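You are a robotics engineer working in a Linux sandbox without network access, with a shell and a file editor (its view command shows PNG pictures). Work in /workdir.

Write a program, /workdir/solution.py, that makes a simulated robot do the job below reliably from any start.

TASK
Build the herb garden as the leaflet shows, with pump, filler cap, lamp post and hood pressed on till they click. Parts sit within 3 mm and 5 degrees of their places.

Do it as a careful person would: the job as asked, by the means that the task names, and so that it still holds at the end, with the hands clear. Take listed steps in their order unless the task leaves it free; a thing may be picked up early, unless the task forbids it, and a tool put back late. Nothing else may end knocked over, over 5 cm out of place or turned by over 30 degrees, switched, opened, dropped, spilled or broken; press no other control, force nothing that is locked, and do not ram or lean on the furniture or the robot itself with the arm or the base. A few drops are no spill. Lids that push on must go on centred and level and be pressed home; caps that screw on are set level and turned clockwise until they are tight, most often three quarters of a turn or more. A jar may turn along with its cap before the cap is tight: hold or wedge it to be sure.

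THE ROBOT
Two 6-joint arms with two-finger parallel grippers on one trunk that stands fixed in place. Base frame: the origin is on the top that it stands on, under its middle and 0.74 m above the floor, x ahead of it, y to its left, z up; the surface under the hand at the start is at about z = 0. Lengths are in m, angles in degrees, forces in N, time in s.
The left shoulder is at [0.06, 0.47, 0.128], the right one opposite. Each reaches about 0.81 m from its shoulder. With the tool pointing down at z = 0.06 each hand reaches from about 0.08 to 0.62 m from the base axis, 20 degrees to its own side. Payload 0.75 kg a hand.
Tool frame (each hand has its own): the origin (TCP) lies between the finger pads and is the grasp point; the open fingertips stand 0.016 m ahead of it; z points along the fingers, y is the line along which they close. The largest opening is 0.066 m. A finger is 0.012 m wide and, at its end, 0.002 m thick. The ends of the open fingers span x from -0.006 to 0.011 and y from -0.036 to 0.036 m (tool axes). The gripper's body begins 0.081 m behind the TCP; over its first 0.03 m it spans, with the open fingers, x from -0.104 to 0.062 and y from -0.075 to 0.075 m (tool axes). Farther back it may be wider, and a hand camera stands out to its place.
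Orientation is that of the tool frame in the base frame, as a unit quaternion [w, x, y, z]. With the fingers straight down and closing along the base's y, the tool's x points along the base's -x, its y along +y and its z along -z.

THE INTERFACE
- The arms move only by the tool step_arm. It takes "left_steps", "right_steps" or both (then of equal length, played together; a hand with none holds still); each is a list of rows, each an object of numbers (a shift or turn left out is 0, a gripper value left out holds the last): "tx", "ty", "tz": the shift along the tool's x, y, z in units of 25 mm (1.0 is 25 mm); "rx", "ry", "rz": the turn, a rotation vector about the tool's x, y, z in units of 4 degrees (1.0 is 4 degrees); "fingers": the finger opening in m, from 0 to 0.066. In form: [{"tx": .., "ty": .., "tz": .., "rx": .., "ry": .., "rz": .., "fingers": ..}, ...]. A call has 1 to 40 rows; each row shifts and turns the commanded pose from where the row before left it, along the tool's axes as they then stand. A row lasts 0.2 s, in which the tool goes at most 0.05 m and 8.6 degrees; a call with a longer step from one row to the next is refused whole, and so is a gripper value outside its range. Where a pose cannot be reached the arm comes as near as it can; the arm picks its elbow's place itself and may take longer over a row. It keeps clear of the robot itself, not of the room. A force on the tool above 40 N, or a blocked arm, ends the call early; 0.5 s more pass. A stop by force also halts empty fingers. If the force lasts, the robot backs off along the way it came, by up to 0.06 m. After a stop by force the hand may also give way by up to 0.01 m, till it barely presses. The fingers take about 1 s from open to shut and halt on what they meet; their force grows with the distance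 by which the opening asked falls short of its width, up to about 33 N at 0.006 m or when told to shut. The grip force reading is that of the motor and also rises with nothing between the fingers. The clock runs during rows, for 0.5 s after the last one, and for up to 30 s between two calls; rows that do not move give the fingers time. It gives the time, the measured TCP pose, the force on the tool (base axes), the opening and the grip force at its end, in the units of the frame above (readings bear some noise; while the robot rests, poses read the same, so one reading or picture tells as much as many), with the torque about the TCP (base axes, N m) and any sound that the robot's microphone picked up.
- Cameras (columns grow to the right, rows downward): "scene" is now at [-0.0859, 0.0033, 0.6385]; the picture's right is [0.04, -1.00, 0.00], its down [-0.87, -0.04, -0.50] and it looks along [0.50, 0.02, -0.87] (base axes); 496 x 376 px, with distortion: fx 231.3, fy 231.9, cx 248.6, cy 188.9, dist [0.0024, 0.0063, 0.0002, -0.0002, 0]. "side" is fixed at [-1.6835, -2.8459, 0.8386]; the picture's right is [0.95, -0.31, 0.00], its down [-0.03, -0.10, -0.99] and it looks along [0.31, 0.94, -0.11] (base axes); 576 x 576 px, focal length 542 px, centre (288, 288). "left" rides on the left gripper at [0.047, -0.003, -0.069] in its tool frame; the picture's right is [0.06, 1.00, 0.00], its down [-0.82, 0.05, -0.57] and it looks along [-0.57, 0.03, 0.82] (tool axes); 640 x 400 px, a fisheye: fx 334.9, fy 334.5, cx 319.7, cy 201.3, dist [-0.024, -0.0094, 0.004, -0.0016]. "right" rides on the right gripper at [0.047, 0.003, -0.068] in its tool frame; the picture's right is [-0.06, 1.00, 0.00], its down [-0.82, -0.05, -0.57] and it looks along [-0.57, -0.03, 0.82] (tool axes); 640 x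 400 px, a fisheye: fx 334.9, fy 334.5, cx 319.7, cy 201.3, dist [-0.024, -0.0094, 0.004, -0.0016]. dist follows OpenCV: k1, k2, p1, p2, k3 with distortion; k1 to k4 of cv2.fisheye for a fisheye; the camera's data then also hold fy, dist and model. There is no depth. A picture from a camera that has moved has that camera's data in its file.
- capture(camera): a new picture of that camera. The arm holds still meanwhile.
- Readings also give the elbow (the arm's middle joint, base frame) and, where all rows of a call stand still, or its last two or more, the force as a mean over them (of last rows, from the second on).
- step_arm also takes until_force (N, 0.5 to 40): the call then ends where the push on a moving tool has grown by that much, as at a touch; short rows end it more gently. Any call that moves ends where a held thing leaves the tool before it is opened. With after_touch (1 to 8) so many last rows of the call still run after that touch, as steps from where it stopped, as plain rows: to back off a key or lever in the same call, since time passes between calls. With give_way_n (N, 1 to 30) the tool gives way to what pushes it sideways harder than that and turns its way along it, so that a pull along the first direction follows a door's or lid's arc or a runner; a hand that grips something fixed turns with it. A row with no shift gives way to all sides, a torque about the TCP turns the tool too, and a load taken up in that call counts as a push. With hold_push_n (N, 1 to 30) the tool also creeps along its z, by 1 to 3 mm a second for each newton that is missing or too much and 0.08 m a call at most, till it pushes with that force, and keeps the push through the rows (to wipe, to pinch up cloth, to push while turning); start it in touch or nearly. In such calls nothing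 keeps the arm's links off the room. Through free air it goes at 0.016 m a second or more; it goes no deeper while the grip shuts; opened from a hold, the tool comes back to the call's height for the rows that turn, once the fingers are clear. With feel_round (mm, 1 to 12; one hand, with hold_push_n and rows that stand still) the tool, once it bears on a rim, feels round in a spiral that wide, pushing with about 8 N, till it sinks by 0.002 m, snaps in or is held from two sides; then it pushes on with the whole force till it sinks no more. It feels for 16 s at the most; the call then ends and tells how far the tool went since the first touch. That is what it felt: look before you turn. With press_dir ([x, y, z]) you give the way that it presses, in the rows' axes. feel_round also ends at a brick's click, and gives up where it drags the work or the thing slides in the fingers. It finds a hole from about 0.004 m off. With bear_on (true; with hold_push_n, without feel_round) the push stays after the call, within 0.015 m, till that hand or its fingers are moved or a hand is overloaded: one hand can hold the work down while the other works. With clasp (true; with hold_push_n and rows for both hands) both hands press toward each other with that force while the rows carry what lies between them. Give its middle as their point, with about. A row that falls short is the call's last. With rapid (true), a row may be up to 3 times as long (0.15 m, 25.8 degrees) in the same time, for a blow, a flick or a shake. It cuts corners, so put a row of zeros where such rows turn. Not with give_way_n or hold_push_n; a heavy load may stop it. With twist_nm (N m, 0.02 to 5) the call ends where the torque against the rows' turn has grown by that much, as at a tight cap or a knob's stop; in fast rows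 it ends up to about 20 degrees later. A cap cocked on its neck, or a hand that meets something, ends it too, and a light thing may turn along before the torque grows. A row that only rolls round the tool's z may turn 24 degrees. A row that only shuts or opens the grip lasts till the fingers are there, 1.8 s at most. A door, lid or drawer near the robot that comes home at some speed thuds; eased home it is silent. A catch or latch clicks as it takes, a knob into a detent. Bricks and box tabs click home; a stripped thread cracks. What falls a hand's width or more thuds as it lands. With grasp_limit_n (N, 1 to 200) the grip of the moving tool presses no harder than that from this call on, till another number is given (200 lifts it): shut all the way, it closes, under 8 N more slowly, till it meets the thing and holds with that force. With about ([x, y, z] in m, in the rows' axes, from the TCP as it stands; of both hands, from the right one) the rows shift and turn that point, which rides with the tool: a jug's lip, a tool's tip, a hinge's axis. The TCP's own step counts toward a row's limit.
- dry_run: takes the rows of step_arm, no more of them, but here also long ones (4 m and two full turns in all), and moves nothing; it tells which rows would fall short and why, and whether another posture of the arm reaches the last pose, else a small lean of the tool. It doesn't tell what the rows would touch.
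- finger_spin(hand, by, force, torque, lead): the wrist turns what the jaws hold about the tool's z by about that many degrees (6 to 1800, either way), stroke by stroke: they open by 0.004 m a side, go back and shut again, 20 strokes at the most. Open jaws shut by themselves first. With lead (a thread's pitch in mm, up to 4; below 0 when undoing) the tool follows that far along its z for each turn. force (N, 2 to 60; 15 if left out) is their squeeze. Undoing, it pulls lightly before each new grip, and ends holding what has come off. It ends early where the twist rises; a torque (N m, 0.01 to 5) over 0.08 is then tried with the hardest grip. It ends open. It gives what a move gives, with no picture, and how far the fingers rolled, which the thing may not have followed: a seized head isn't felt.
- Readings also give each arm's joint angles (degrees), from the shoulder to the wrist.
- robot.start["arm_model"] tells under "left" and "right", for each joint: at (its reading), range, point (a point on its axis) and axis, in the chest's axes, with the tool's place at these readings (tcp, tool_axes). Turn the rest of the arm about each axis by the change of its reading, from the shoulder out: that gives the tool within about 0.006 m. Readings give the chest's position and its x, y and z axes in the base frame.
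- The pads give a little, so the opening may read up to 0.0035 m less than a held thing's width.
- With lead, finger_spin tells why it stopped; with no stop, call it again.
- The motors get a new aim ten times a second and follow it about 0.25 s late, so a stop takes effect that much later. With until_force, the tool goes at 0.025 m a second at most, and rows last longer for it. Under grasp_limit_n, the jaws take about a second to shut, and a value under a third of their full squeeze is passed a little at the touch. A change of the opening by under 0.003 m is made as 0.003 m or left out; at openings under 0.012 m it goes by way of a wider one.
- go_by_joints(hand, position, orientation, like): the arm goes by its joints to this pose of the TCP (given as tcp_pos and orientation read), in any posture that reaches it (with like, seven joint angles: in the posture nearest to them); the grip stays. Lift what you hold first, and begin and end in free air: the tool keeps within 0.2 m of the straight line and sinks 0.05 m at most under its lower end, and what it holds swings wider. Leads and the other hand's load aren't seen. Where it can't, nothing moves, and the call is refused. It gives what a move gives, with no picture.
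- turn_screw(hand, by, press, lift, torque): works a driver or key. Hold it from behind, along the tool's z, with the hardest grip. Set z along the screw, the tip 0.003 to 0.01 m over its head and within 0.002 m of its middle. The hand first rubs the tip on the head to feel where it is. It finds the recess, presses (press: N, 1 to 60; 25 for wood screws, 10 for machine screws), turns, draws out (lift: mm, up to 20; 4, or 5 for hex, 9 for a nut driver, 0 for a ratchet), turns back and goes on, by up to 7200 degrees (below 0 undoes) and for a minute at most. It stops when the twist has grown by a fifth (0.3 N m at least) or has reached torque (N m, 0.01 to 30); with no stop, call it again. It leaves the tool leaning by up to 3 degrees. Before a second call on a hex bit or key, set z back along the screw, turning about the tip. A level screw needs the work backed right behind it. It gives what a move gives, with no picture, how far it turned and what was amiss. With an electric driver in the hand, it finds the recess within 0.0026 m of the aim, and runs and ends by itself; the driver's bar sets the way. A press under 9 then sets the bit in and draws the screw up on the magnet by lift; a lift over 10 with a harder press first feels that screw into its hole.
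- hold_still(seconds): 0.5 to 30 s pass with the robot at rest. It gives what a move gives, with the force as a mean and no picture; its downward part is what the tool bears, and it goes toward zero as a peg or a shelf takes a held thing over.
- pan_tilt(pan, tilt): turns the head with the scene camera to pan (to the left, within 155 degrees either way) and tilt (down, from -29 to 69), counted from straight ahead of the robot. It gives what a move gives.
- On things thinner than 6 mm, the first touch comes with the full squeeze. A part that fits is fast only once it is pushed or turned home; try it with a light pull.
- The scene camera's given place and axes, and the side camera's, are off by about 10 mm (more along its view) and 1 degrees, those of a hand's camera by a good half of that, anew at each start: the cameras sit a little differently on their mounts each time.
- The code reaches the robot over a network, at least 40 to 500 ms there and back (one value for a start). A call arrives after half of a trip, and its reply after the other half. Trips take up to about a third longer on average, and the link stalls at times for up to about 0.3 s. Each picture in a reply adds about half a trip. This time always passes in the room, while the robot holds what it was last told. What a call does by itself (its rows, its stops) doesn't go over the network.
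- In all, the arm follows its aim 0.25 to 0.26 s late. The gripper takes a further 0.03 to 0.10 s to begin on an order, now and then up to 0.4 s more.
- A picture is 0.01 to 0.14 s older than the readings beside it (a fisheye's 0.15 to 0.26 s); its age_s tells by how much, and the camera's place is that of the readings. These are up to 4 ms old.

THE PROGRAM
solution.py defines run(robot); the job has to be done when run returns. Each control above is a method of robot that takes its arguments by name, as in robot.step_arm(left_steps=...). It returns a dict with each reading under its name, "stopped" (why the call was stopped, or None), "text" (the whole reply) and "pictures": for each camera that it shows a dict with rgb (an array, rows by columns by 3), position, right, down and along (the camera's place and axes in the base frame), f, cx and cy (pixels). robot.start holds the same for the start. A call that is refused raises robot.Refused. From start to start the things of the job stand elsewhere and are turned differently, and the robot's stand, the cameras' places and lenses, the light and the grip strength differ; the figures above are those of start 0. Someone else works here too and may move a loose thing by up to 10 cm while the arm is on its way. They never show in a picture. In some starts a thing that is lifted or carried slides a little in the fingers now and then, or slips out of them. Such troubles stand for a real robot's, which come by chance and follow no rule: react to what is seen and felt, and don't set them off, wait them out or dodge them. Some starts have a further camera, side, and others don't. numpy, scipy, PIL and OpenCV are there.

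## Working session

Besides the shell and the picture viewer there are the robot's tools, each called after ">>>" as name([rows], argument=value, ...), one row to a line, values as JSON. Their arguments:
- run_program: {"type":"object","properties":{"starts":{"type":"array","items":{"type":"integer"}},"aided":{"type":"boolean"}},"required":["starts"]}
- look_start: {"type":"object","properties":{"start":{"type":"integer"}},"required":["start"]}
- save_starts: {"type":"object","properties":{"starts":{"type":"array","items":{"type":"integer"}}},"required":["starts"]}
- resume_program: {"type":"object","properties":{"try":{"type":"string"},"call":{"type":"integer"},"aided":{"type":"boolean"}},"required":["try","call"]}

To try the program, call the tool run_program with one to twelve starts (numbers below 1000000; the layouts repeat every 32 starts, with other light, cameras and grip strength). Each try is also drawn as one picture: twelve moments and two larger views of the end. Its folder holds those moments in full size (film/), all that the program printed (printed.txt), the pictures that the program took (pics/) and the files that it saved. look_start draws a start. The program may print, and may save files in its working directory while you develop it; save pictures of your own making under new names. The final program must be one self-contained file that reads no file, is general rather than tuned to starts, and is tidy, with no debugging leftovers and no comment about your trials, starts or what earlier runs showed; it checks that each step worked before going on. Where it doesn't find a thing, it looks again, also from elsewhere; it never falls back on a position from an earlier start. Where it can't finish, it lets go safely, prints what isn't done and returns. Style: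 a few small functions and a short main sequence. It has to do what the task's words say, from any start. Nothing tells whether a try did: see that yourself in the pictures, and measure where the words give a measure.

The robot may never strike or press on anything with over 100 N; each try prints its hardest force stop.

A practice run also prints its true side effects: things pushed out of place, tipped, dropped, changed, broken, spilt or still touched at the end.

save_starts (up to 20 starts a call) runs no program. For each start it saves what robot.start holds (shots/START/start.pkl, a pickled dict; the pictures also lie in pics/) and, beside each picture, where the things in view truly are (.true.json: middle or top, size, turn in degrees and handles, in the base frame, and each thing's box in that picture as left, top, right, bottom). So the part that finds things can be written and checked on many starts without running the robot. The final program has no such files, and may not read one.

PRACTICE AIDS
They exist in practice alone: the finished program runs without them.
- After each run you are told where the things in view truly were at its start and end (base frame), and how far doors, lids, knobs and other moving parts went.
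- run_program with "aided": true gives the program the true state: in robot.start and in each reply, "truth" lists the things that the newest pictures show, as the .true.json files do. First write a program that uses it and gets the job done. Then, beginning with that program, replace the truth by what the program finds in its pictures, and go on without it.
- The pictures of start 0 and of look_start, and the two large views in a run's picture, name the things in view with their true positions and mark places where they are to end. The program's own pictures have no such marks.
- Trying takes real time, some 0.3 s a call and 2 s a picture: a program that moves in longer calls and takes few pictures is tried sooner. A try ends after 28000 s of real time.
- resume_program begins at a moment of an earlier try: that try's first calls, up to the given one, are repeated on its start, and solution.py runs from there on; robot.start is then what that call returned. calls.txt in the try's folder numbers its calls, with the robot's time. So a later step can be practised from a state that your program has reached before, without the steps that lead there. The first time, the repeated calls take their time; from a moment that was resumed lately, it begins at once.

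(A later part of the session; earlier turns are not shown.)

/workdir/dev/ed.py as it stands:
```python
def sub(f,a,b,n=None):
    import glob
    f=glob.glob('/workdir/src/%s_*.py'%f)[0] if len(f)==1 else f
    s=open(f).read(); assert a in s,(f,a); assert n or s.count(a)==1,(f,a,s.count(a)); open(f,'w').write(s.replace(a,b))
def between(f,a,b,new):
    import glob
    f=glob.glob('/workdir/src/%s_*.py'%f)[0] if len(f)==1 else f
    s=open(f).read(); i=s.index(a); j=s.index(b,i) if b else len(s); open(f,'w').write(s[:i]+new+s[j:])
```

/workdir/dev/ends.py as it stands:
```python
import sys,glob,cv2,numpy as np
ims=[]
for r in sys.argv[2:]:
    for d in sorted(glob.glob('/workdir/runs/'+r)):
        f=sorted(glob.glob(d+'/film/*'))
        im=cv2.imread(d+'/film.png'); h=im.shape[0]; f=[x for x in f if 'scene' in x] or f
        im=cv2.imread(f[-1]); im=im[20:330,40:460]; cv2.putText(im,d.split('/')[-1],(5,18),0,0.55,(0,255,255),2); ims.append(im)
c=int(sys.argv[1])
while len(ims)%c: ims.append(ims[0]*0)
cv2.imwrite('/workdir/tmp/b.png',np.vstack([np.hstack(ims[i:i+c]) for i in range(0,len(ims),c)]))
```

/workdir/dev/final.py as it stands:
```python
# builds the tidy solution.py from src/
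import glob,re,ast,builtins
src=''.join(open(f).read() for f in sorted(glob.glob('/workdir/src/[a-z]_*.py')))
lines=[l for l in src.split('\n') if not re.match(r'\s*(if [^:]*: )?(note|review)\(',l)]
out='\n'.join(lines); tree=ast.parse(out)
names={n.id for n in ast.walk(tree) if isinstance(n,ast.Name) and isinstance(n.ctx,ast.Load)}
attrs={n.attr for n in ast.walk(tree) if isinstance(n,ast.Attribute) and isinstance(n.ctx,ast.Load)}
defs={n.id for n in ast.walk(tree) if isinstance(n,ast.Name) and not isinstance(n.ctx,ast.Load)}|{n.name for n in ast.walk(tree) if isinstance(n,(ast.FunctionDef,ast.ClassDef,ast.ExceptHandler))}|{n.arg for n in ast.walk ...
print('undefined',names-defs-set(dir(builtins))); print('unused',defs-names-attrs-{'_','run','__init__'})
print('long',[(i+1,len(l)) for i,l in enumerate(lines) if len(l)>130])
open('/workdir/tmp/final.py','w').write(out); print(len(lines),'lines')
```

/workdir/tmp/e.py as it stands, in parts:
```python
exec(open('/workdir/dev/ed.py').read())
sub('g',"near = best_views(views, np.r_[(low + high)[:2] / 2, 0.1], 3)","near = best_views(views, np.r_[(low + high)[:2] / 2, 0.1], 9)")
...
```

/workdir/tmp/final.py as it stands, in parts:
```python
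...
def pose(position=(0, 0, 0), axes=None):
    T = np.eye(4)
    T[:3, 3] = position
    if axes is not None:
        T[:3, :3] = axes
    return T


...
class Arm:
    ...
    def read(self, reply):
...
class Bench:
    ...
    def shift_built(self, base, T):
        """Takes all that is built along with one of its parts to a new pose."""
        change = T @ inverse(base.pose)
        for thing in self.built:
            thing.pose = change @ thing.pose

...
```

```bash
cd /workdir && cp -r src tmp/src_034 && python - <<'EOF'
exec(open('/workdir/dev/ed.py').read())
sub('h','''        """Takes all that is built along with one of its parts to a new pose."""
''','''        """Takes all that is built along with one of its parts to a new pose; the origin follows a tank that has slid."""
        if base.kind == 'tank' and np.linalg.norm((T - self.origin)[:2, 3]) > 0.0015:
            self.origin = T
''')
EOF
python dev/final.py && cp tmp/final.py solution.py && cp solution.py tmp/solution_035.py && python -m py_compile solution.py && diff tmp/solution_034.py solution.py; grep -n "origin" solution.py
```

```text
undefined set()
unused {None}
long []
1932 lines
1391c1391,1393
<         """Takes all that is built along with one of its parts to a new pose."""
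---
>         """Takes all that is built along with one of its parts to a new pose; the origin follows a tank that has slid."""
>         if base.kind == 'tank' and np.linalg.norm((T - self.origin)[:2, 3]) > 0.0015:
>             self.origin = T
396:# Each shape has its origin under the middle of its foot as it stands in the finished garden.
1076:        origin = np.round((spot - self.low) / CELL).astype(int) - 24
1077:        local = self.cells - origin
1088:            best.append((scores.max(), pose(self.low + (origin + centres[scores.argmax()]) * CELL, R)))
1367:        self.built, self.origin = {}, None
1391:        """Takes all that is built along with one of its parts to a new pose; the origin follows a tank that has slid."""
1392:        if base.kind == 'tank' and np.linalg.norm((T - self.origin)[:2, 3]) > 0.0015:
1393:            self.origin = T
1440:        self.built[tank], self.origin = None, tank.pose
1569:    play = (apply(bench.origin, np.array(seat.place) / 1000) - place[:3, 3])[:2]
```

>>> run_program(starts=[268,245,246,247,248,249,250,251,253,254,255,256])

```text
start 268: the program ran to its end; ended at 1229 s after 664 calls; force stops 0; side effects: none; picture: runs/035_start268/film.png
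truly, at the start (base frame, m): level float middle [0.411, 0.299, 0.06], turned -90.0 degrees; pot deck middle [0.44, -0.001, 0.033], turned -90.0 degrees; net pot middle [0.404, 0.243, 0.042], turned 114.0 degrees; seed plug middle [0.249, 0.418, 0.045], turned -42.0 degrees; seedling dome middle [0.223, -0.211, 0.036], turned -90.0 degrees; net pot middle [0.249, 0.263, 0.042], turned -5.0 degrees; seed plug middle [0.452, 0.373, 0.045], turned 151.0 degrees; seedling dome middle [0.305, -0.211, 0.036], turned -90.0 degrees; net pot middle [0.21, 0.335, 0.042], turned 36.0 degrees; seed plug middle [0.357, 0.422, 0.045], turned 125.0 degrees; seedling dome middle [0.387, -0.211, 0.036], turned -90.0 degrees; net pot middle [0.379, 0.354, 0.042], turned 96.0 degrees; seed plug middle [0.544, 0.411, 0.013], turned 98.0 degrees; seedling dome middle [0.469, -0.211, 0.036], turned -90.0 degrees; water pump middle [0.48, 0.19, 0.031], turned -172.0 degrees; filler cap middle [0.497, 0.29, 0.023], turned 139.0 degrees
truly, at the end (base frame, m): pot deck middle [0.256, -0.001, 0.1], turned -90.0 degrees; net pot middle [0.256, -0.056, 0.081], turned 168.0 degrees; seed plug middle [0.256, -0.118, 0.088], turned 10.0 degrees; seedling dome middle [0.256, 0.116, 0.115], turned -104.0 degrees; net pot middle [0.256, -0.119, 0.081], turned 100.0 degrees; seed plug middle [0.256, 0.054, 0.088], turned 44.0 degrees; seedling dome middle [0.257, 0.054, 0.115], turned -127.0 degrees; net pot middle [0.256, 0.055, 0.081], turned 127.0 degrees; seed plug middle [0.256, -0.057, 0.088], turned -35.0 degrees; seedling dome middle [0.256, -0.057, 0.115], turned 23.0 degrees; net pot middle [0.256, 0.117, 0.081], turned 152.0 degrees; seed plug middle [0.255, 0.117, 0.088], turned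 -33.0 degrees; seedling dome middle [0.256, -0.119, 0.115], turned -57.0 degrees; filler cap middle [0.256, -0.001, 0.113], turned -82.0 degrees; lamp post middle [0.332, -0.001, 0.191], turned 90.0 degrees; lamp hood middle [0.287, -0.001, 0.31], turned -90.0 degrees
Trying again: the plug is not to be seen where it was
The herb garden is built.

start 245: the program ran to its end; ended at 1086 s after 593 calls; force stops 0; side effects: none; picture: runs/035_start245/film.png
truly, at the start (base frame, m): level float middle [0.411, 0.299, 0.06], turned -90.0 degrees; pot deck middle [0.44, -0.001, 0.033], turned -90.0 degrees; net pot middle [0.287, 0.456, 0.019], turned 2.0 degrees; seed plug middle [0.473, 0.315, 0.045], turned 9.0 degrees; seedling dome middle [0.223, -0.211, 0.036], turned -90.0 degrees; net pot middle [0.217, 0.321, 0.042], turned -104.0 degrees; seed plug middle [0.47, 0.255, 0.045], turned 174.0 degrees; seedling dome middle [0.305, -0.211, 0.036], turned -90.0 degrees; net pot middle [0.305, 0.234, 0.042], turned -2.0 degrees; seed plug middle [0.476, 0.425, 0.045], turned 16.0 degrees; seedling dome middle [0.387, -0.211, 0.036], turned -90.0 degrees; net pot middle [0.39, 0.234, 0.042], turned 145.0 degrees; seed plug middle [0.473, 0.197, 0.045], turned -175.0 degrees; seedling dome middle [0.484, -0.221, 0.036], turned 6.0 degrees; water pump middle [0.392, 0.48, 0.023], turned -8.0 degrees; filler cap middle [0.359, 0.371, 0.023], turned -143.0 degrees
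truly, at the end (base frame, m): level float middle [0.213, -0.001, 0.066], turned -63.0 degrees; pot deck middle [0.257, -0.001, 0.1], turned -90.0 degrees; net pot middle [0.256, 0.117, 0.081], turned 105.0 degrees; seed plug middle [0.256, 0.055, 0.088], turned -108.0 degrees; seedling dome middle [0.256, 0.116, 0.115], turned -141.0 degrees; net pot middle [0.257, 0.055, 0.081], turned -8.0 degrees; seed plug middle [0.256, -0.057, 0.088], turned -123.0 degrees; seedling dome middle [0.256, 0.055, 0.115], turned -131.0 degrees; net pot middle [0.256, -0.119, 0.081], turned 84.0 degrees; seed plug middle [0.257, 0.116, 0.088], turned -19.0 degrees; seedling dome middle [0.256, -0.057, 0.115], turned -112.0 degrees; net pot middle [0.256, -0.056, 0.081], turned -144.0 degrees; seed plug middle [0.255, -0.119, 0.088], turned 49.0 degrees; seedling dome middle [0.256, -0.119, 0.115], turned 53.0 degrees; filler cap middle [0.257, -0.001, 0.113], turned 162.0 degrees; lamp post middle [0.332, -0.001, 0.191], turned 90.0 degrees
The herb garden is built.

start 246: the program ran to its end; ended at 1016 s after 562 calls; force stops 0; side effects: none; picture: runs/035_start246/film.png
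truly, at the start (base frame, m): level float middle [0.411, 0.299, 0.06], turned -90.0 degrees; pot deck middle [0.44, -0.001, 0.033], turned -90.0 degrees; net pot middle [0.244, 0.423, 0.042], turned -127.0 degrees; seed plug middle [0.31, 0.375, 0.045], turned -27.0 degrees; seedling dome middle [0.199, -0.215, 0.036], turned -96.0 degrees; net pot middle [0.19, 0.275, 0.042], turned 101.0 degrees; seed plug middle [0.497, 0.228, 0.045], turned 101.0 degrees; seedling dome middle [0.305, -0.211, 0.036], turned -90.0 degrees; net pot middle [0.321, 0.219, 0.042], turned -90.0 degrees; seed plug middle [0.41, 0.354, 0.045], turned 125.0 degrees; seedling dome middle [0.387, -0.211, 0.036], turned -90.0 degrees; net pot middle [0.343, 0.307, 0.042], turned -56.0 degrees; seed plug middle [0.268, 0.297, 0.045], turned 11.0 degrees; seedling dome middle [0.469, -0.211, 0.036], turned -90.0 degrees; water pump middle [0.426, 0.194, 0.031], turned -21.0 degrees; filler cap middle [0.494, 0.313, 0.023], turned -132.0 degrees
truly, at the end (base frame, m): level float middle [0.213, 0.0, 0.066], turned -83.0 degrees; pot deck middle [0.255, 0.001, 0.1], turned -90.0 degrees; net pot middle [0.256, 0.118, 0.081], turned 128.0 degrees; seed plug middle [0.257, 0.057, 0.088], turned -139.0 degrees; seedling dome middle [0.257, 0.058, 0.115], turned -113.0 degrees; net pot middle [0.256, -0.055, 0.081], turned -82.0 degrees; seed plug middle [0.255, -0.055, 0.088], turned 106.0 degrees; seedling dome middle [0.256, 0.117, 0.115], turned -139.0 degrees; net pot middle [0.256, -0.117, 0.081], turned -31.0 degrees; seed plug middle [0.257, 0.117, 0.088], turned -15.0 degrees; seedling dome middle [0.256, -0.056, 0.115], turned -40.0 degrees; net pot middle [0.257, 0.058, 0.081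], turned -104.0 degrees; seed plug middle [0.255, -0.117, 0.088], turned 79.0 degrees; seedling dome middle [0.256, -0.118, 0.115], turned -15.0 degrees; water pump middle [0.271, 0.0, 0.045], turned 90.0 degrees; filler cap middle [0.255, 0.001, 0.113], turned -176.0 degrees
The herb garden is built.

start 247: the program ran to its end; ended at 1360 s after 686 calls; force stops 0; side effects: none; picture: runs/035_start247/film.png
truly, at the start (base frame, m): level float middle [0.411, 0.299, 0.06], turned -90.0 degrees; pot deck middle [0.44, -0.001, 0.033], turned -90.0 degrees; net pot middle [0.197, 0.232, 0.042], turned 84.0 degrees; seed plug middle [0.394, 0.46, 0.013], turned 169.0 degrees; seedling dome middle [0.223, -0.211, 0.036], turned -90.0 degrees; net pot middle [0.236, 0.299, 0.042], turned -90.0 degrees; seed plug middle [0.142, 0.29, 0.013], turned 90.0 degrees; seedling dome middle [0.305, -0.211, 0.036], turned -90.0 degrees; net pot middle [0.604, 0.317, 0.026], turned 83.0 degrees; seed plug middle [0.35, 0.354, 0.045], turned 173.0 degrees; seedling dome middle [0.387, -0.211, 0.036], turned -90.0 degrees; net pot middle [0.321, 0.299, 0.042], turned -90.0 degrees; seed plug middle [0.427, 0.352, 0.045], turned 134.0 degrees; seedling dome middle [0.469, -0.211, 0.036], turned -90.0 degrees; water pump middle [0.508, 0.39, 0.031], turned 72.0 degrees; filler cap middle [0.273, 0.234, 0.023], turned 122.0 degrees
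truly, at the end (base frame, m): pot deck middle [0.256, -0.001, 0.1], turned -90.0 degrees; net pot middle [0.256, -0.119, 0.081], turned 150.0 degrees; seed plug middle [0.257, 0.117, 0.088], turned 106.0 degrees; seedling dome middle [0.257, 0.116, 0.115], turned -122.0 degrees; net pot middle [0.257, -0.058, 0.081], turned 15.0 degrees; seed plug middle [0.257, 0.056, 0.088], turned -62.0 degrees; seedling dome middle [0.256, 0.055, 0.115], turned -143.0 degrees; net pot middle [0.257, 0.117, 0.081], turned 61.0 degrees; seed plug middle [0.256, -0.12, 0.088], turned -121.0 degrees; seedling dome middle [0.257, -0.058, 0.115], turned -96.0 degrees; net pot middle [0.256, 0.056, 0.081], turned 145.0 degrees; seed plug middle [0.256, -0.057, 0.088], turned 163.0 degrees; seedling dome middle [0.256, -0.119, 0.115], turned -11.0 degrees; filler cap middle [0.256, -0.001, 0.113], turned -2.0 degrees; lamp post middle [0.332, -0.001, 0.191], turned 90.0 degrees; lamp hood middle [0.287, -0.001, 0.31], turned -90.0 degrees
Trying again: the deck is not to be seen where it was
Trying again: the deck did not come along
Trying again: the left arm did not arrive (stopped in row 13 (left hand): the held thing left the tool; the commanded pose is now the measured one)
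The herb garden is built.

start 248: the program ran to its end; ended at 1330 s after 692 calls; force stops 0; side effects: none; picture: runs/035_start248/film.png
truly, at the start (base frame, m): level float middle [0.411, 0.299, 0.06], turned -90.0 degrees; pot deck middle [0.44, -0.001, 0.033], turned -90.0 degrees; net pot middle [0.236, 0.219, 0.042], turned -90.0 degrees; seed plug middle [0.232, 0.361, 0.045], turned 133.0 degrees; seedling dome middle [0.223, -0.211, 0.036], turned -90.0 degrees; net pot middle [0.355, 0.214, 0.042], turned -44.0 degrees; seed plug middle [0.332, 0.462, 0.013], turned 3.0 degrees; seedling dome middle [0.305, -0.211, 0.036], turned -90.0 degrees; net pot middle [0.456, 0.223, 0.042], turned -117.0 degrees; seed plug middle [0.206, 0.284, 0.045], turned -140.0 degrees; seedling dome middle [0.387, -0.211, 0.036], turned -90.0 degrees; net pot middle [0.3, 0.375, 0.042], turned 160.0 degrees; seed plug middle [0.256, 0.472, 0.013], turned -164.0 degrees; seedling dome middle [0.481, -0.207, 0.036], turned -8.0 degrees; water pump middle [0.424, 0.375, 0.031], turned -67.0 degrees; filler cap middle [0.479, 0.297, 0.023], turned 156.0 degrees
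truly, at the end (base frame, m): level float middle [0.213, -0.001, 0.066], turned -51.0 degrees; pot deck middle [0.255, -0.001, 0.1], turned -90.0 degrees; net pot middle [0.255, -0.119, 0.081], turned -1.0 degrees; seed plug middle [0.255, -0.057, 0.088], turned -71.0 degrees; seedling dome middle [0.256, 0.117, 0.115], turned -97.0 degrees; net pot middle [0.255, -0.058, 0.081], turned -179.0 degrees; seed plug middle [0.255, 0.055, 0.088], turned -180.0 degrees; seedling dome middle [0.256, 0.055, 0.115], turned -145.0 degrees; net pot middle [0.255, 0.055, 0.081], turned -170.0 degrees; seed plug middle [0.256, -0.12, 0.088], turned 70.0 degrees; seedling dome middle [0.256, -0.058, 0.115], turned -66.0 degrees; net pot middle [0.255, 0.117, 0.081], turned 99.0 degrees; seed plug middle [0.256, 0.116, 0.088], turned 16.0 degrees; seedling dome middle [0.255, -0.119, 0.115], turned -37.0 degrees; filler cap middle [0.255, -0.001, 0.113], turned -34.0 degrees; lamp post middle [0.331, 0.0, 0.191], turned 90.0 degrees
Trying again: the left arm did not arrive (stopped in row 6 (left hand): the held thing left the tool; the commanded pose is now the measured one)
Trying again: the cap is not to be seen where it was
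The herb garden is built.

start 249: the program ran to its end; ended at 1228 s after 661 calls; force stops 0; side effects: none; picture: runs/035_start249/film.png
truly, at the start (base frame, m): level float middle [0.411, 0.299, 0.06], turned -90.0 degrees; pot deck middle [0.44, -0.001, 0.033], turned -90.0 degrees; net pot middle [0.257, 0.24, 0.042], turned -86.0 degrees; seed plug middle [0.429, 0.407, 0.045], turned 57.0 degrees; seedling dome middle [0.223, -0.211, 0.036], turned -90.0 degrees; net pot middle [0.216, 0.311, 0.042], turned -121.0 degrees; seed plug middle [0.367, 0.377, 0.045], turned 8.0 degrees; seedling dome middle [0.296, -0.204, 0.036], turned -70.0 degrees; net pot middle [0.321, 0.219, 0.042], turned -90.0 degrees; seed plug middle [0.492, 0.374, 0.045], turned 108.0 degrees; seedling dome middle [0.387, -0.211, 0.036], turned -90.0 degrees; net pot middle [0.49, 0.261, 0.042], turned 164.0 degrees; seed plug middle [0.37, 0.426, 0.045], turned 117.0 degrees; seedling dome middle [0.469, -0.211, 0.036], turned -90.0 degrees; water pump middle [0.304, 0.372, 0.031], turned 88.0 degrees; filler cap middle [0.399, 0.237, 0.023], turned -65.0 degrees
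truly, at the end (base frame, m): pot deck middle [0.255, -0.001, 0.1], turned -90.0 degrees; net pot middle [0.255, -0.057, 0.081], turned -63.0 degrees; seed plug middle [0.255, 0.118, 0.088], turned -14.0 degrees; seedling dome middle [0.256, 0.054, 0.115], turned -105.0 degrees; net pot middle [0.256, 0.054, 0.081], turned -13.0 degrees; seed plug middle [0.255, -0.118, 0.088], turned -144.0 degrees; seedling dome middle [0.256, 0.117, 0.115], turned -132.0 degrees; net pot middle [0.256, -0.118, 0.081], turned -16.0 degrees; seed plug middle [0.255, -0.057, 0.088], turned 153.0 degrees; seedling dome middle [0.255, -0.057, 0.115], turned 24.0 degrees; net pot middle [0.256, 0.117, 0.081], turned 105.0 degrees; seed plug middle [0.257, 0.054, 0.088], turned 166.0 degrees; seedling dome middle [0.256, -0.118, 0.115], turned -8.0 degrees; filler cap middle [0.255, -0.001, 0.113], turned -84.0 degrees; lamp post middle [0.332, -0.001, 0.191], turned 90.0 degrees; lamp hood middle [0.287, -0.001, 0.31], turned -90.0 degrees
The herb garden is built.

start 250: the program ran to its end; ended at 1225 s after 662 calls; force stops 0; side effects: none; picture: runs/035_start250/film.png
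truly, at the start (base frame, m): level float middle [0.411, 0.299, 0.06], turned -90.0 degrees; pot deck middle [0.44, -0.001, 0.033], turned -90.0 degrees; net pot middle [0.202, 0.2, 0.042], turned -98.0 degrees; seed plug middle [0.358, 0.462, 0.013], turned -1.0 degrees; seedling dome middle [0.233, -0.223, 0.036], turned -92.0 degrees; net pot middle [0.093, 0.285, 0.026], turned -7.0 degrees; seed plug middle [0.261, 0.4, 0.045], turned -31.0 degrees; seedling dome middle [0.305, -0.211, 0.036], turned -90.0 degrees; net pot middle [0.331, 0.215, 0.042], turned 124.0 degrees; seed plug middle [0.433, 0.416, 0.045], turned 149.0 degrees; seedling dome middle [0.387, -0.211, 0.036], turned -90.0 degrees; net pot middle [0.315, 0.315, 0.042], turned -84.0 degrees; seed plug middle [0.459, 0.34, 0.045], turned 137.0 degrees; seedling dome middle [0.469, -0.211, 0.036], turned -90.0 degrees; water pump middle [0.2, 0.354, 0.031], turned -126.0 degrees; filler cap middle [0.482, 0.244, 0.023], turned -17.0 degrees
truly, at the end (base frame, m): level float middle [0.213, -0.001, 0.066], turned -96.0 degrees; pot deck middle [0.256, -0.001, 0.1], turned -90.0 degrees; net pot middle [0.256, -0.12, 0.081], turned -61.0 degrees; seed plug middle [0.256, 0.116, 0.088], turned -110.0 degrees; seedling dome middle [0.255, 0.056, 0.115], turned -115.0 degrees; net pot middle [0.256, 0.116, 0.081], turned 62.0 degrees; seed plug middle [0.257, -0.058, 0.088], turned 15.0 degrees; seedling dome middle [0.256, 0.117, 0.115], turned -144.0 degrees; net pot middle [0.256, -0.057, 0.081], turned 167.0 degrees; seed plug middle [0.255, 0.056, 0.088], turned 80.0 degrees; seedling dome middle [0.256, -0.058, 0.115], turned 6.0 degrees; net pot middle [0.255, 0.056, 0.081], turned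 -167.0 degrees; seed plug middle [0.256, -0.119, 0.088], turned 147.0 degrees; seedling dome middle [0.255, -0.12, 0.115], turned -29.0 degrees; filler cap middle [0.256, -0.001, 0.113], turned -49.0 degrees; lamp post middle [0.332, -0.001, 0.191], turned 90.0 degrees
Trying again: the cap is not to be seen where it was
The herb garden is built.

start 251: the program ran to its end; ended at 1093 s after 582 calls; force stops 0; side effects: none; picture: runs/035_start251/film.png
truly, at the start (base frame, m): level float middle [0.411, 0.299, 0.06], turned -90.0 degrees; pot deck middle [0.44, -0.001, 0.033], turned -90.0 degrees; net pot middle [0.236, 0.219, 0.042], turned -90.0 degrees; seed plug middle [0.453, 0.428, 0.045], turned -168.0 degrees; seedling dome middle [0.223, -0.211, 0.036], turned -90.0 degrees; net pot middle [0.286, 0.388, 0.042], turned -177.0 degrees; seed plug middle [0.542, 0.343, 0.013], turned 92.0 degrees; seedling dome middle [0.305, -0.211, 0.036], turned -90.0 degrees; net pot middle [0.28, 0.325, 0.042], turned 88.0 degrees; seed plug middle [0.504, 0.402, 0.045], turned 19.0 degrees; seedling dome middle [0.387, -0.211, 0.036], turned -90.0 degrees; net pot middle [0.19, 0.298, 0.042], turned -14.0 degrees; seed plug middle [0.386, 0.37, 0.045], turned 178.0 degrees; seedling dome middle [0.469, -0.211, 0.036], turned -90.0 degrees; water pump middle [0.411, 0.191, 0.031], turned -162.0 degrees; filler cap middle [0.349, 0.221, 0.023], turned -148.0 degrees
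truly, at the end (base frame, m): level float middle [0.213, -0.001, 0.066], turned -61.0 degrees; pot deck middle [0.256, -0.001, 0.1], turned -90.0 degrees; net pot middle [0.256, -0.119, 0.081], turned -24.0 degrees; seed plug middle [0.255, -0.056, 0.088], turned -135.0 degrees; seedling dome middle [0.256, 0.116, 0.115], turned -107.0 degrees; net pot middle [0.256, 0.116, 0.081], turned 98.0 degrees; seed plug middle [0.257, 0.117, 0.088], turned -29.0 degrees; seedling dome middle [0.256, 0.055, 0.115], turned -151.0 degrees; net pot middle [0.256, 0.055, 0.081], turned 113.0 degrees; seed plug middle [0.256, -0.118, 0.088], turned -30.0 degrees; seedling dome middle [0.256, -0.057, 0.115], turned 58.0 degrees; net pot middle [0.256, -0.057, 0.081], turned 120.0 degrees; seed plug middle [0.256, 0.054, 0.088], turned -16.0 degrees; seedling dome middle [0.256, -0.119, 0.115], turned -44.0 degrees; filler cap middle [0.256, -0.001, 0.113], turned 25.0 degrees; lamp post middle [0.332, -0.001, 0.191], turned 90.0 degrees
Trying again: the plug is not to be seen where it was
The herb garden is built.

start 253: the program ran to its end; ended at 1293 s after 669 calls; force stops 0; side effects: none; picture: runs/035_start253/film.png
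truly, at the start (base frame, m): level float middle [0.411, 0.299, 0.06], turned -90.0 degrees; pot deck middle [0.44, -0.001, 0.033], turned -90.0 degrees; net pot middle [0.223, 0.529, 0.026], turned 104.0 degrees; seed plug middle [0.469, 0.204, 0.045], turned -70.0 degrees; seedling dome middle [0.211, -0.211, 0.036], turned -124.0 degrees; net pot middle [0.224, 0.363, 0.042], turned -21.0 degrees; seed plug middle [0.5, 0.426, 0.045], turned -31.0 degrees; seedling dome middle [0.305, -0.211, 0.036], turned -90.0 degrees; net pot middle [0.431, 0.377, 0.042], turned 114.0 degrees; seed plug middle [0.316, 0.381, 0.045], turned -21.0 degrees; seedling dome middle [0.381, -0.2, 0.036], turned -179.0 degrees; net pot middle [0.329, 0.315, 0.042], turned -103.0 degrees; seed plug middle [0.293, 0.475, 0.013], turned 6.0 degrees; seedling dome middle [0.469, -0.211, 0.036], turned -90.0 degrees; water pump middle [0.331, 0.231, 0.031], turned -49.0 degrees; filler cap middle [0.494, 0.317, 0.023], turned -90.0 degrees
truly, at the end (base frame, m): level float middle [0.215, -0.004, 0.066], turned -61.0 degrees; pot deck middle [0.258, -0.004, 0.1], turned -91.0 degrees; net pot middle [0.259, 0.114, 0.081], turned -89.0 degrees; seed plug middle [0.257, -0.123, 0.088], turned -169.0 degrees; seedling dome middle [0.257, 0.052, 0.115], turned -170.0 degrees; net pot middle [0.257, -0.061, 0.081], turned 52.0 degrees; seed plug middle [0.257, 0.051, 0.088], turned -139.0 degrees; seedling dome middle [0.259, 0.113, 0.115], turned -139.0 degrees; net pot middle [0.258, 0.051, 0.081], turned 30.0 degrees; seed plug middle [0.257, -0.062, 0.088], turned 29.0 degrees; seedling dome middle [0.257, -0.061, 0.115], turned -119.0 degrees; net pot middle [0.256, -0.124, 0.081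], turned 110.0 degrees; seed plug middle [0.259, 0.114, 0.088], turned -46.0 degrees; seedling dome middle [0.256, -0.124, 0.115], turned -23.0 degrees; filler cap middle [0.258, -0.004, 0.113], turned 54.0 degrees; lamp post middle [0.333, -0.004, 0.191], turned 91.0 degrees
Trying again: the pot is not to be seen where it was
The herb garden is built.

start 254: the program ran to its end; ended at 1367 s after 597 calls; force stops 0; side effects: none; picture: runs/035_start254/film.png
truly, at the start (base frame, m): level float middle [0.411, 0.299, 0.06], turned -90.0 degrees; pot deck middle [0.44, -0.001, 0.033], turned -90.0 degrees; net pot middle [0.253, 0.323, 0.042], turned -4.0 degrees; seed plug middle [0.196, 0.357, 0.045], turned 81.0 degrees; seedling dome middle [0.223, -0.211, 0.036], turned -90.0 degrees; net pot middle [0.37, 0.228, 0.042], turned 76.0 degrees; seed plug middle [0.191, 0.297, 0.045], turned -17.0 degrees; seedling dome middle [0.305, -0.211, 0.036], turned -90.0 degrees; net pot middle [0.442, 0.194, 0.042], turned -102.0 degrees; seed plug middle [0.269, 0.41, 0.045], turned 98.0 degrees; seedling dome middle [0.387, -0.211, 0.036], turned -90.0 degrees; net pot middle [0.342, 0.319, 0.042], turned 148.0 degrees; seed plug middle [0.405, 0.397, 0.045], turned 136.0 degrees; seedling dome middle [0.488, -0.207, 0.036], turned -178.0 degrees; water pump middle [0.498, 0.322, 0.031], turned 41.0 degrees; filler cap middle [0.474, 0.259, 0.023], turned -90.0 degrees
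truly, at the end (base frame, m): pot deck middle [0.257, 0.002, 0.1], turned -90.0 degrees; net pot middle [0.257, 0.057, 0.081], turned -56.0 degrees; seed plug middle [0.258, -0.054, 0.088], turned -107.0 degrees; seedling dome middle [0.257, 0.12, 0.115], turned -126.0 degrees; net pot middle [0.258, -0.054, 0.081], turned 133.0 degrees; seed plug middle [0.258, -0.115, 0.088], turned -141.0 degrees; seedling dome middle [0.257, 0.057, 0.115], turned -128.0 degrees; net pot middle [0.257, -0.116, 0.081], turned -173.0 degrees; seed plug middle [0.257, 0.058, 0.088], turned 43.0 degrees; seedling dome middle [0.257, -0.054, 0.115], turned -114.0 degrees; net pot middle [0.256, 0.119, 0.081], turned 64.0 degrees; seed plug middle [0.256, 0.118, 0.088], turned 154.0 degrees; seedling dome middle [0.257, -0.117, 0.115], turned -97.0 degrees; filler cap middle [0.257, 0.002, 0.113], turned 73.0 degrees; lamp post middle [0.333, 0.001, 0.191], turned 89.0 degrees; lamp hood middle [0.288, 0.001, 0.31], turned -90.0 degrees
Trying again: the left arm did not arrive (stopped in row 15 (left hand): the held thing left the tool; the commanded pose is now the measured one)
The herb garden is built.

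start 255: the program ran to its end; ended at 1198 s after 625 calls; force stops 0; side effects: none; picture: runs/035_start255/film.png
truly, at the start (base frame, m): level float middle [0.411, 0.299, 0.06], turned -90.0 degrees; pot deck middle [0.44, -0.001, 0.033], turned -90.0 degrees; net pot middle [0.159, 0.264, 0.019], turned 99.0 degrees; seed plug middle [0.493, 0.256, 0.045], turned -92.0 degrees; seedling dome middle [0.223, -0.211, 0.036], turned -90.0 degrees; net pot middle [0.275, 0.46, 0.02], turned 146.0 degrees; seed plug middle [0.487, 0.428, 0.045], turned -16.0 degrees; seedling dome middle [0.305, -0.211, 0.036], turned -90.0 degrees; net pot middle [0.331, 0.224, 0.042], turned 162.0 degrees; seed plug middle [0.463, 0.205, 0.045], turned 133.0 degrees; seedling dome middle [0.387, -0.211, 0.036], turned -90.0 degrees; net pot middle [0.411, 0.382, 0.042], turned 177.0 degrees; seed plug middle [0.364, 0.474, 0.013], turned 178.0 degrees; seedling dome middle [0.469, -0.211, 0.036], turned -90.0 degrees; water pump middle [0.467, 0.324, 0.031], turned 12.0 degrees; filler cap middle [0.285, 0.362, 0.023], turned 60.0 degrees
truly, at the end (base frame, m): level float middle [0.213, 0.0, 0.066], turned -66.0 degrees; pot deck middle [0.255, -0.001, 0.1], turned -90.0 degrees; net pot middle [0.256, 0.055, 0.081], turned 165.0 degrees; seed plug middle [0.257, -0.057, 0.088], turned -40.0 degrees; seedling dome middle [0.256, 0.116, 0.115], turned -92.0 degrees; net pot middle [0.256, 0.116, 0.081], turned -119.0 degrees; seed plug middle [0.255, 0.054, 0.088], turned -46.0 degrees; seedling dome middle [0.256, 0.054, 0.115], turned -147.0 degrees; net pot middle [0.256, -0.119, 0.081], turned -130.0 degrees; seed plug middle [0.255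, -0.12, 0.088], turned 10.0 degrees; seedling dome middle [0.256, -0.057, 0.115], turned 82.0 degrees; net pot middle [0.256, -0.057, 0.081], turned -149.0 degrees; seed plug middle [0.257, 0.117, 0.088], turned -61.0 degrees; seedling dome middle [0.256, -0.12, 0.115], turned 2.0 degrees; filler cap middle [0.255, -0.001, 0.113], turned 5.0 degrees; lamp post middle [0.332, -0.001, 0.191], turned 90.0 degrees
The herb garden is built.

start 256: the program ran to its end; ended at 1339 s after 636 calls; force stops 0; side effects: none; picture: runs/035_start256/film.png
truly, at the start (base frame, m): level float middle [0.411, 0.299, 0.06], turned -90.0 degrees; pot deck middle [0.44, -0.001, 0.033], turned -90.0 degrees; net pot middle [0.236, 0.219, 0.042], turned -90.0 degrees; seed plug middle [0.242, 0.466, 0.013], turned 163.0 degrees; seedling dome middle [0.223, -0.211, 0.036], turned -90.0 degrees; net pot middle [0.094, 0.288, 0.026], turned 91.0 degrees; seed plug middle [0.192, 0.462, 0.013], turned 164.0 degrees; seedling dome middle [0.305, -0.211, 0.036], turned -90.0 degrees; net pot middle [0.295, 0.412, 0.042], turned -103.0 degrees; seed plug middle [0.379, 0.405, 0.045], turned 23.0 degrees; seedling dome middle [0.387, -0.211, 0.036], turned -90.0 degrees; net pot middle [0.281, 0.334, 0.042], turned 30.0 degrees; seed plug middle [0.548, 0.385, 0.013], turned -91.0 degrees; seedling dome middle [0.469, -0.211, 0.036], turned -90.0 degrees; water pump middle [0.478, 0.315, 0.031], turned -88.0 degrees; filler cap middle [0.405, 0.243, 0.023], turned 123.0 degrees
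truly, at the end (base frame, m): level float middle [0.213, -0.001, 0.066], turned -61.0 degrees; pot deck middle [0.255, -0.001, 0.1], turned -90.0 degrees; net pot middle [0.255, -0.119, 0.081], turned -40.0 degrees; seed plug middle [0.255, 0.054, 0.088], turned -3.0 degrees; seedling dome middle [0.256, 0.116, 0.115], turned -113.0 degrees; net pot middle [0.256, 0.117, 0.081], turned -119.0 degrees; seed plug middle [0.256, 0.118, 0.088], turned 1.0 degrees; seedling dome middle [0.256, 0.055, 0.115], turned -114.0 degrees; net pot middle [0.255, 0.055, 0.081], turned -171.0 degrees; seed plug middle [0.254, -0.119, 0.088], turned 80.0 degrees; seedling dome middle [0.256, -0.058, 0.115], turned 31.0 degrees; net pot middle [0.255, -0.058, 0.081], turned 73.0 degrees; seed plug middle [0.256, -0.057, 0.088], turned -90.0 degrees; seedling dome middle [0.254, -0.12, 0.115], turned 14.0 degrees; filler cap middle [0.255, -0.001, 0.113], turned -101.0 degrees; lamp post middle [0.332, -0.001, 0.191], turned 91.0 degrees
The herb garden is built.
```

```bash
cd /workdir && cmp solution.py tmp/solution_035.py && echo same && python dev/ends.py 4 '035_*' && ls tmp/b.png
```

```text
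same
tmp/b.png
```

```bash
cd /workdir && cat dev/z24.py && ls
```

```text
exec(open('/workdir/dev/replay.py').read())
run=glob.glob('/workdir/runs/'+sys.argv[1])[0]; b,views=replay(run); last=max(v.n for v in views); tank=b.the('tank'); T0=tank.pose
pics=sorted((int(f.split('/')[-1].split('_')[0]),f.split('_')[-1][:-4]) for f in glob.glob(run+'/pics/*.png'))
for n,c in pics:
    if n<=last or c not in('left','right') or n>int(sys.argv[2]): continue
    arm=b.arms[c=='right']; p=picture(run,n,c); arm.q=joints_of(arm,p); arm.width=0.04; v=arm.placed(View(p)); out=[]
    deck=Thing('deck',T0@shift(z=.067))
    for kind,T,oth in(('tank',T0,[]),('tank',T0,[deck]),('deck',deck.pose,[])):
        f=fit_part(kind,T,[v],oth,(2,2,.5),(.1,.1,.5),(16,12,8,5,3,2)); d=mm(inverse(T)@f.pose)
        out.append('%s %.2f %4d (%5.1f %5.1f %4.1f)'%(kind,f.share,f.count,d[0],d[1],d[5]) if f.share>.45 and f.count>30 else ' '*33)
    if ''.join(out).strip(): print(n,c[0],*out)
__pycache__
dev
pics
runs
shots
solution.py
src
start0
tmp
```

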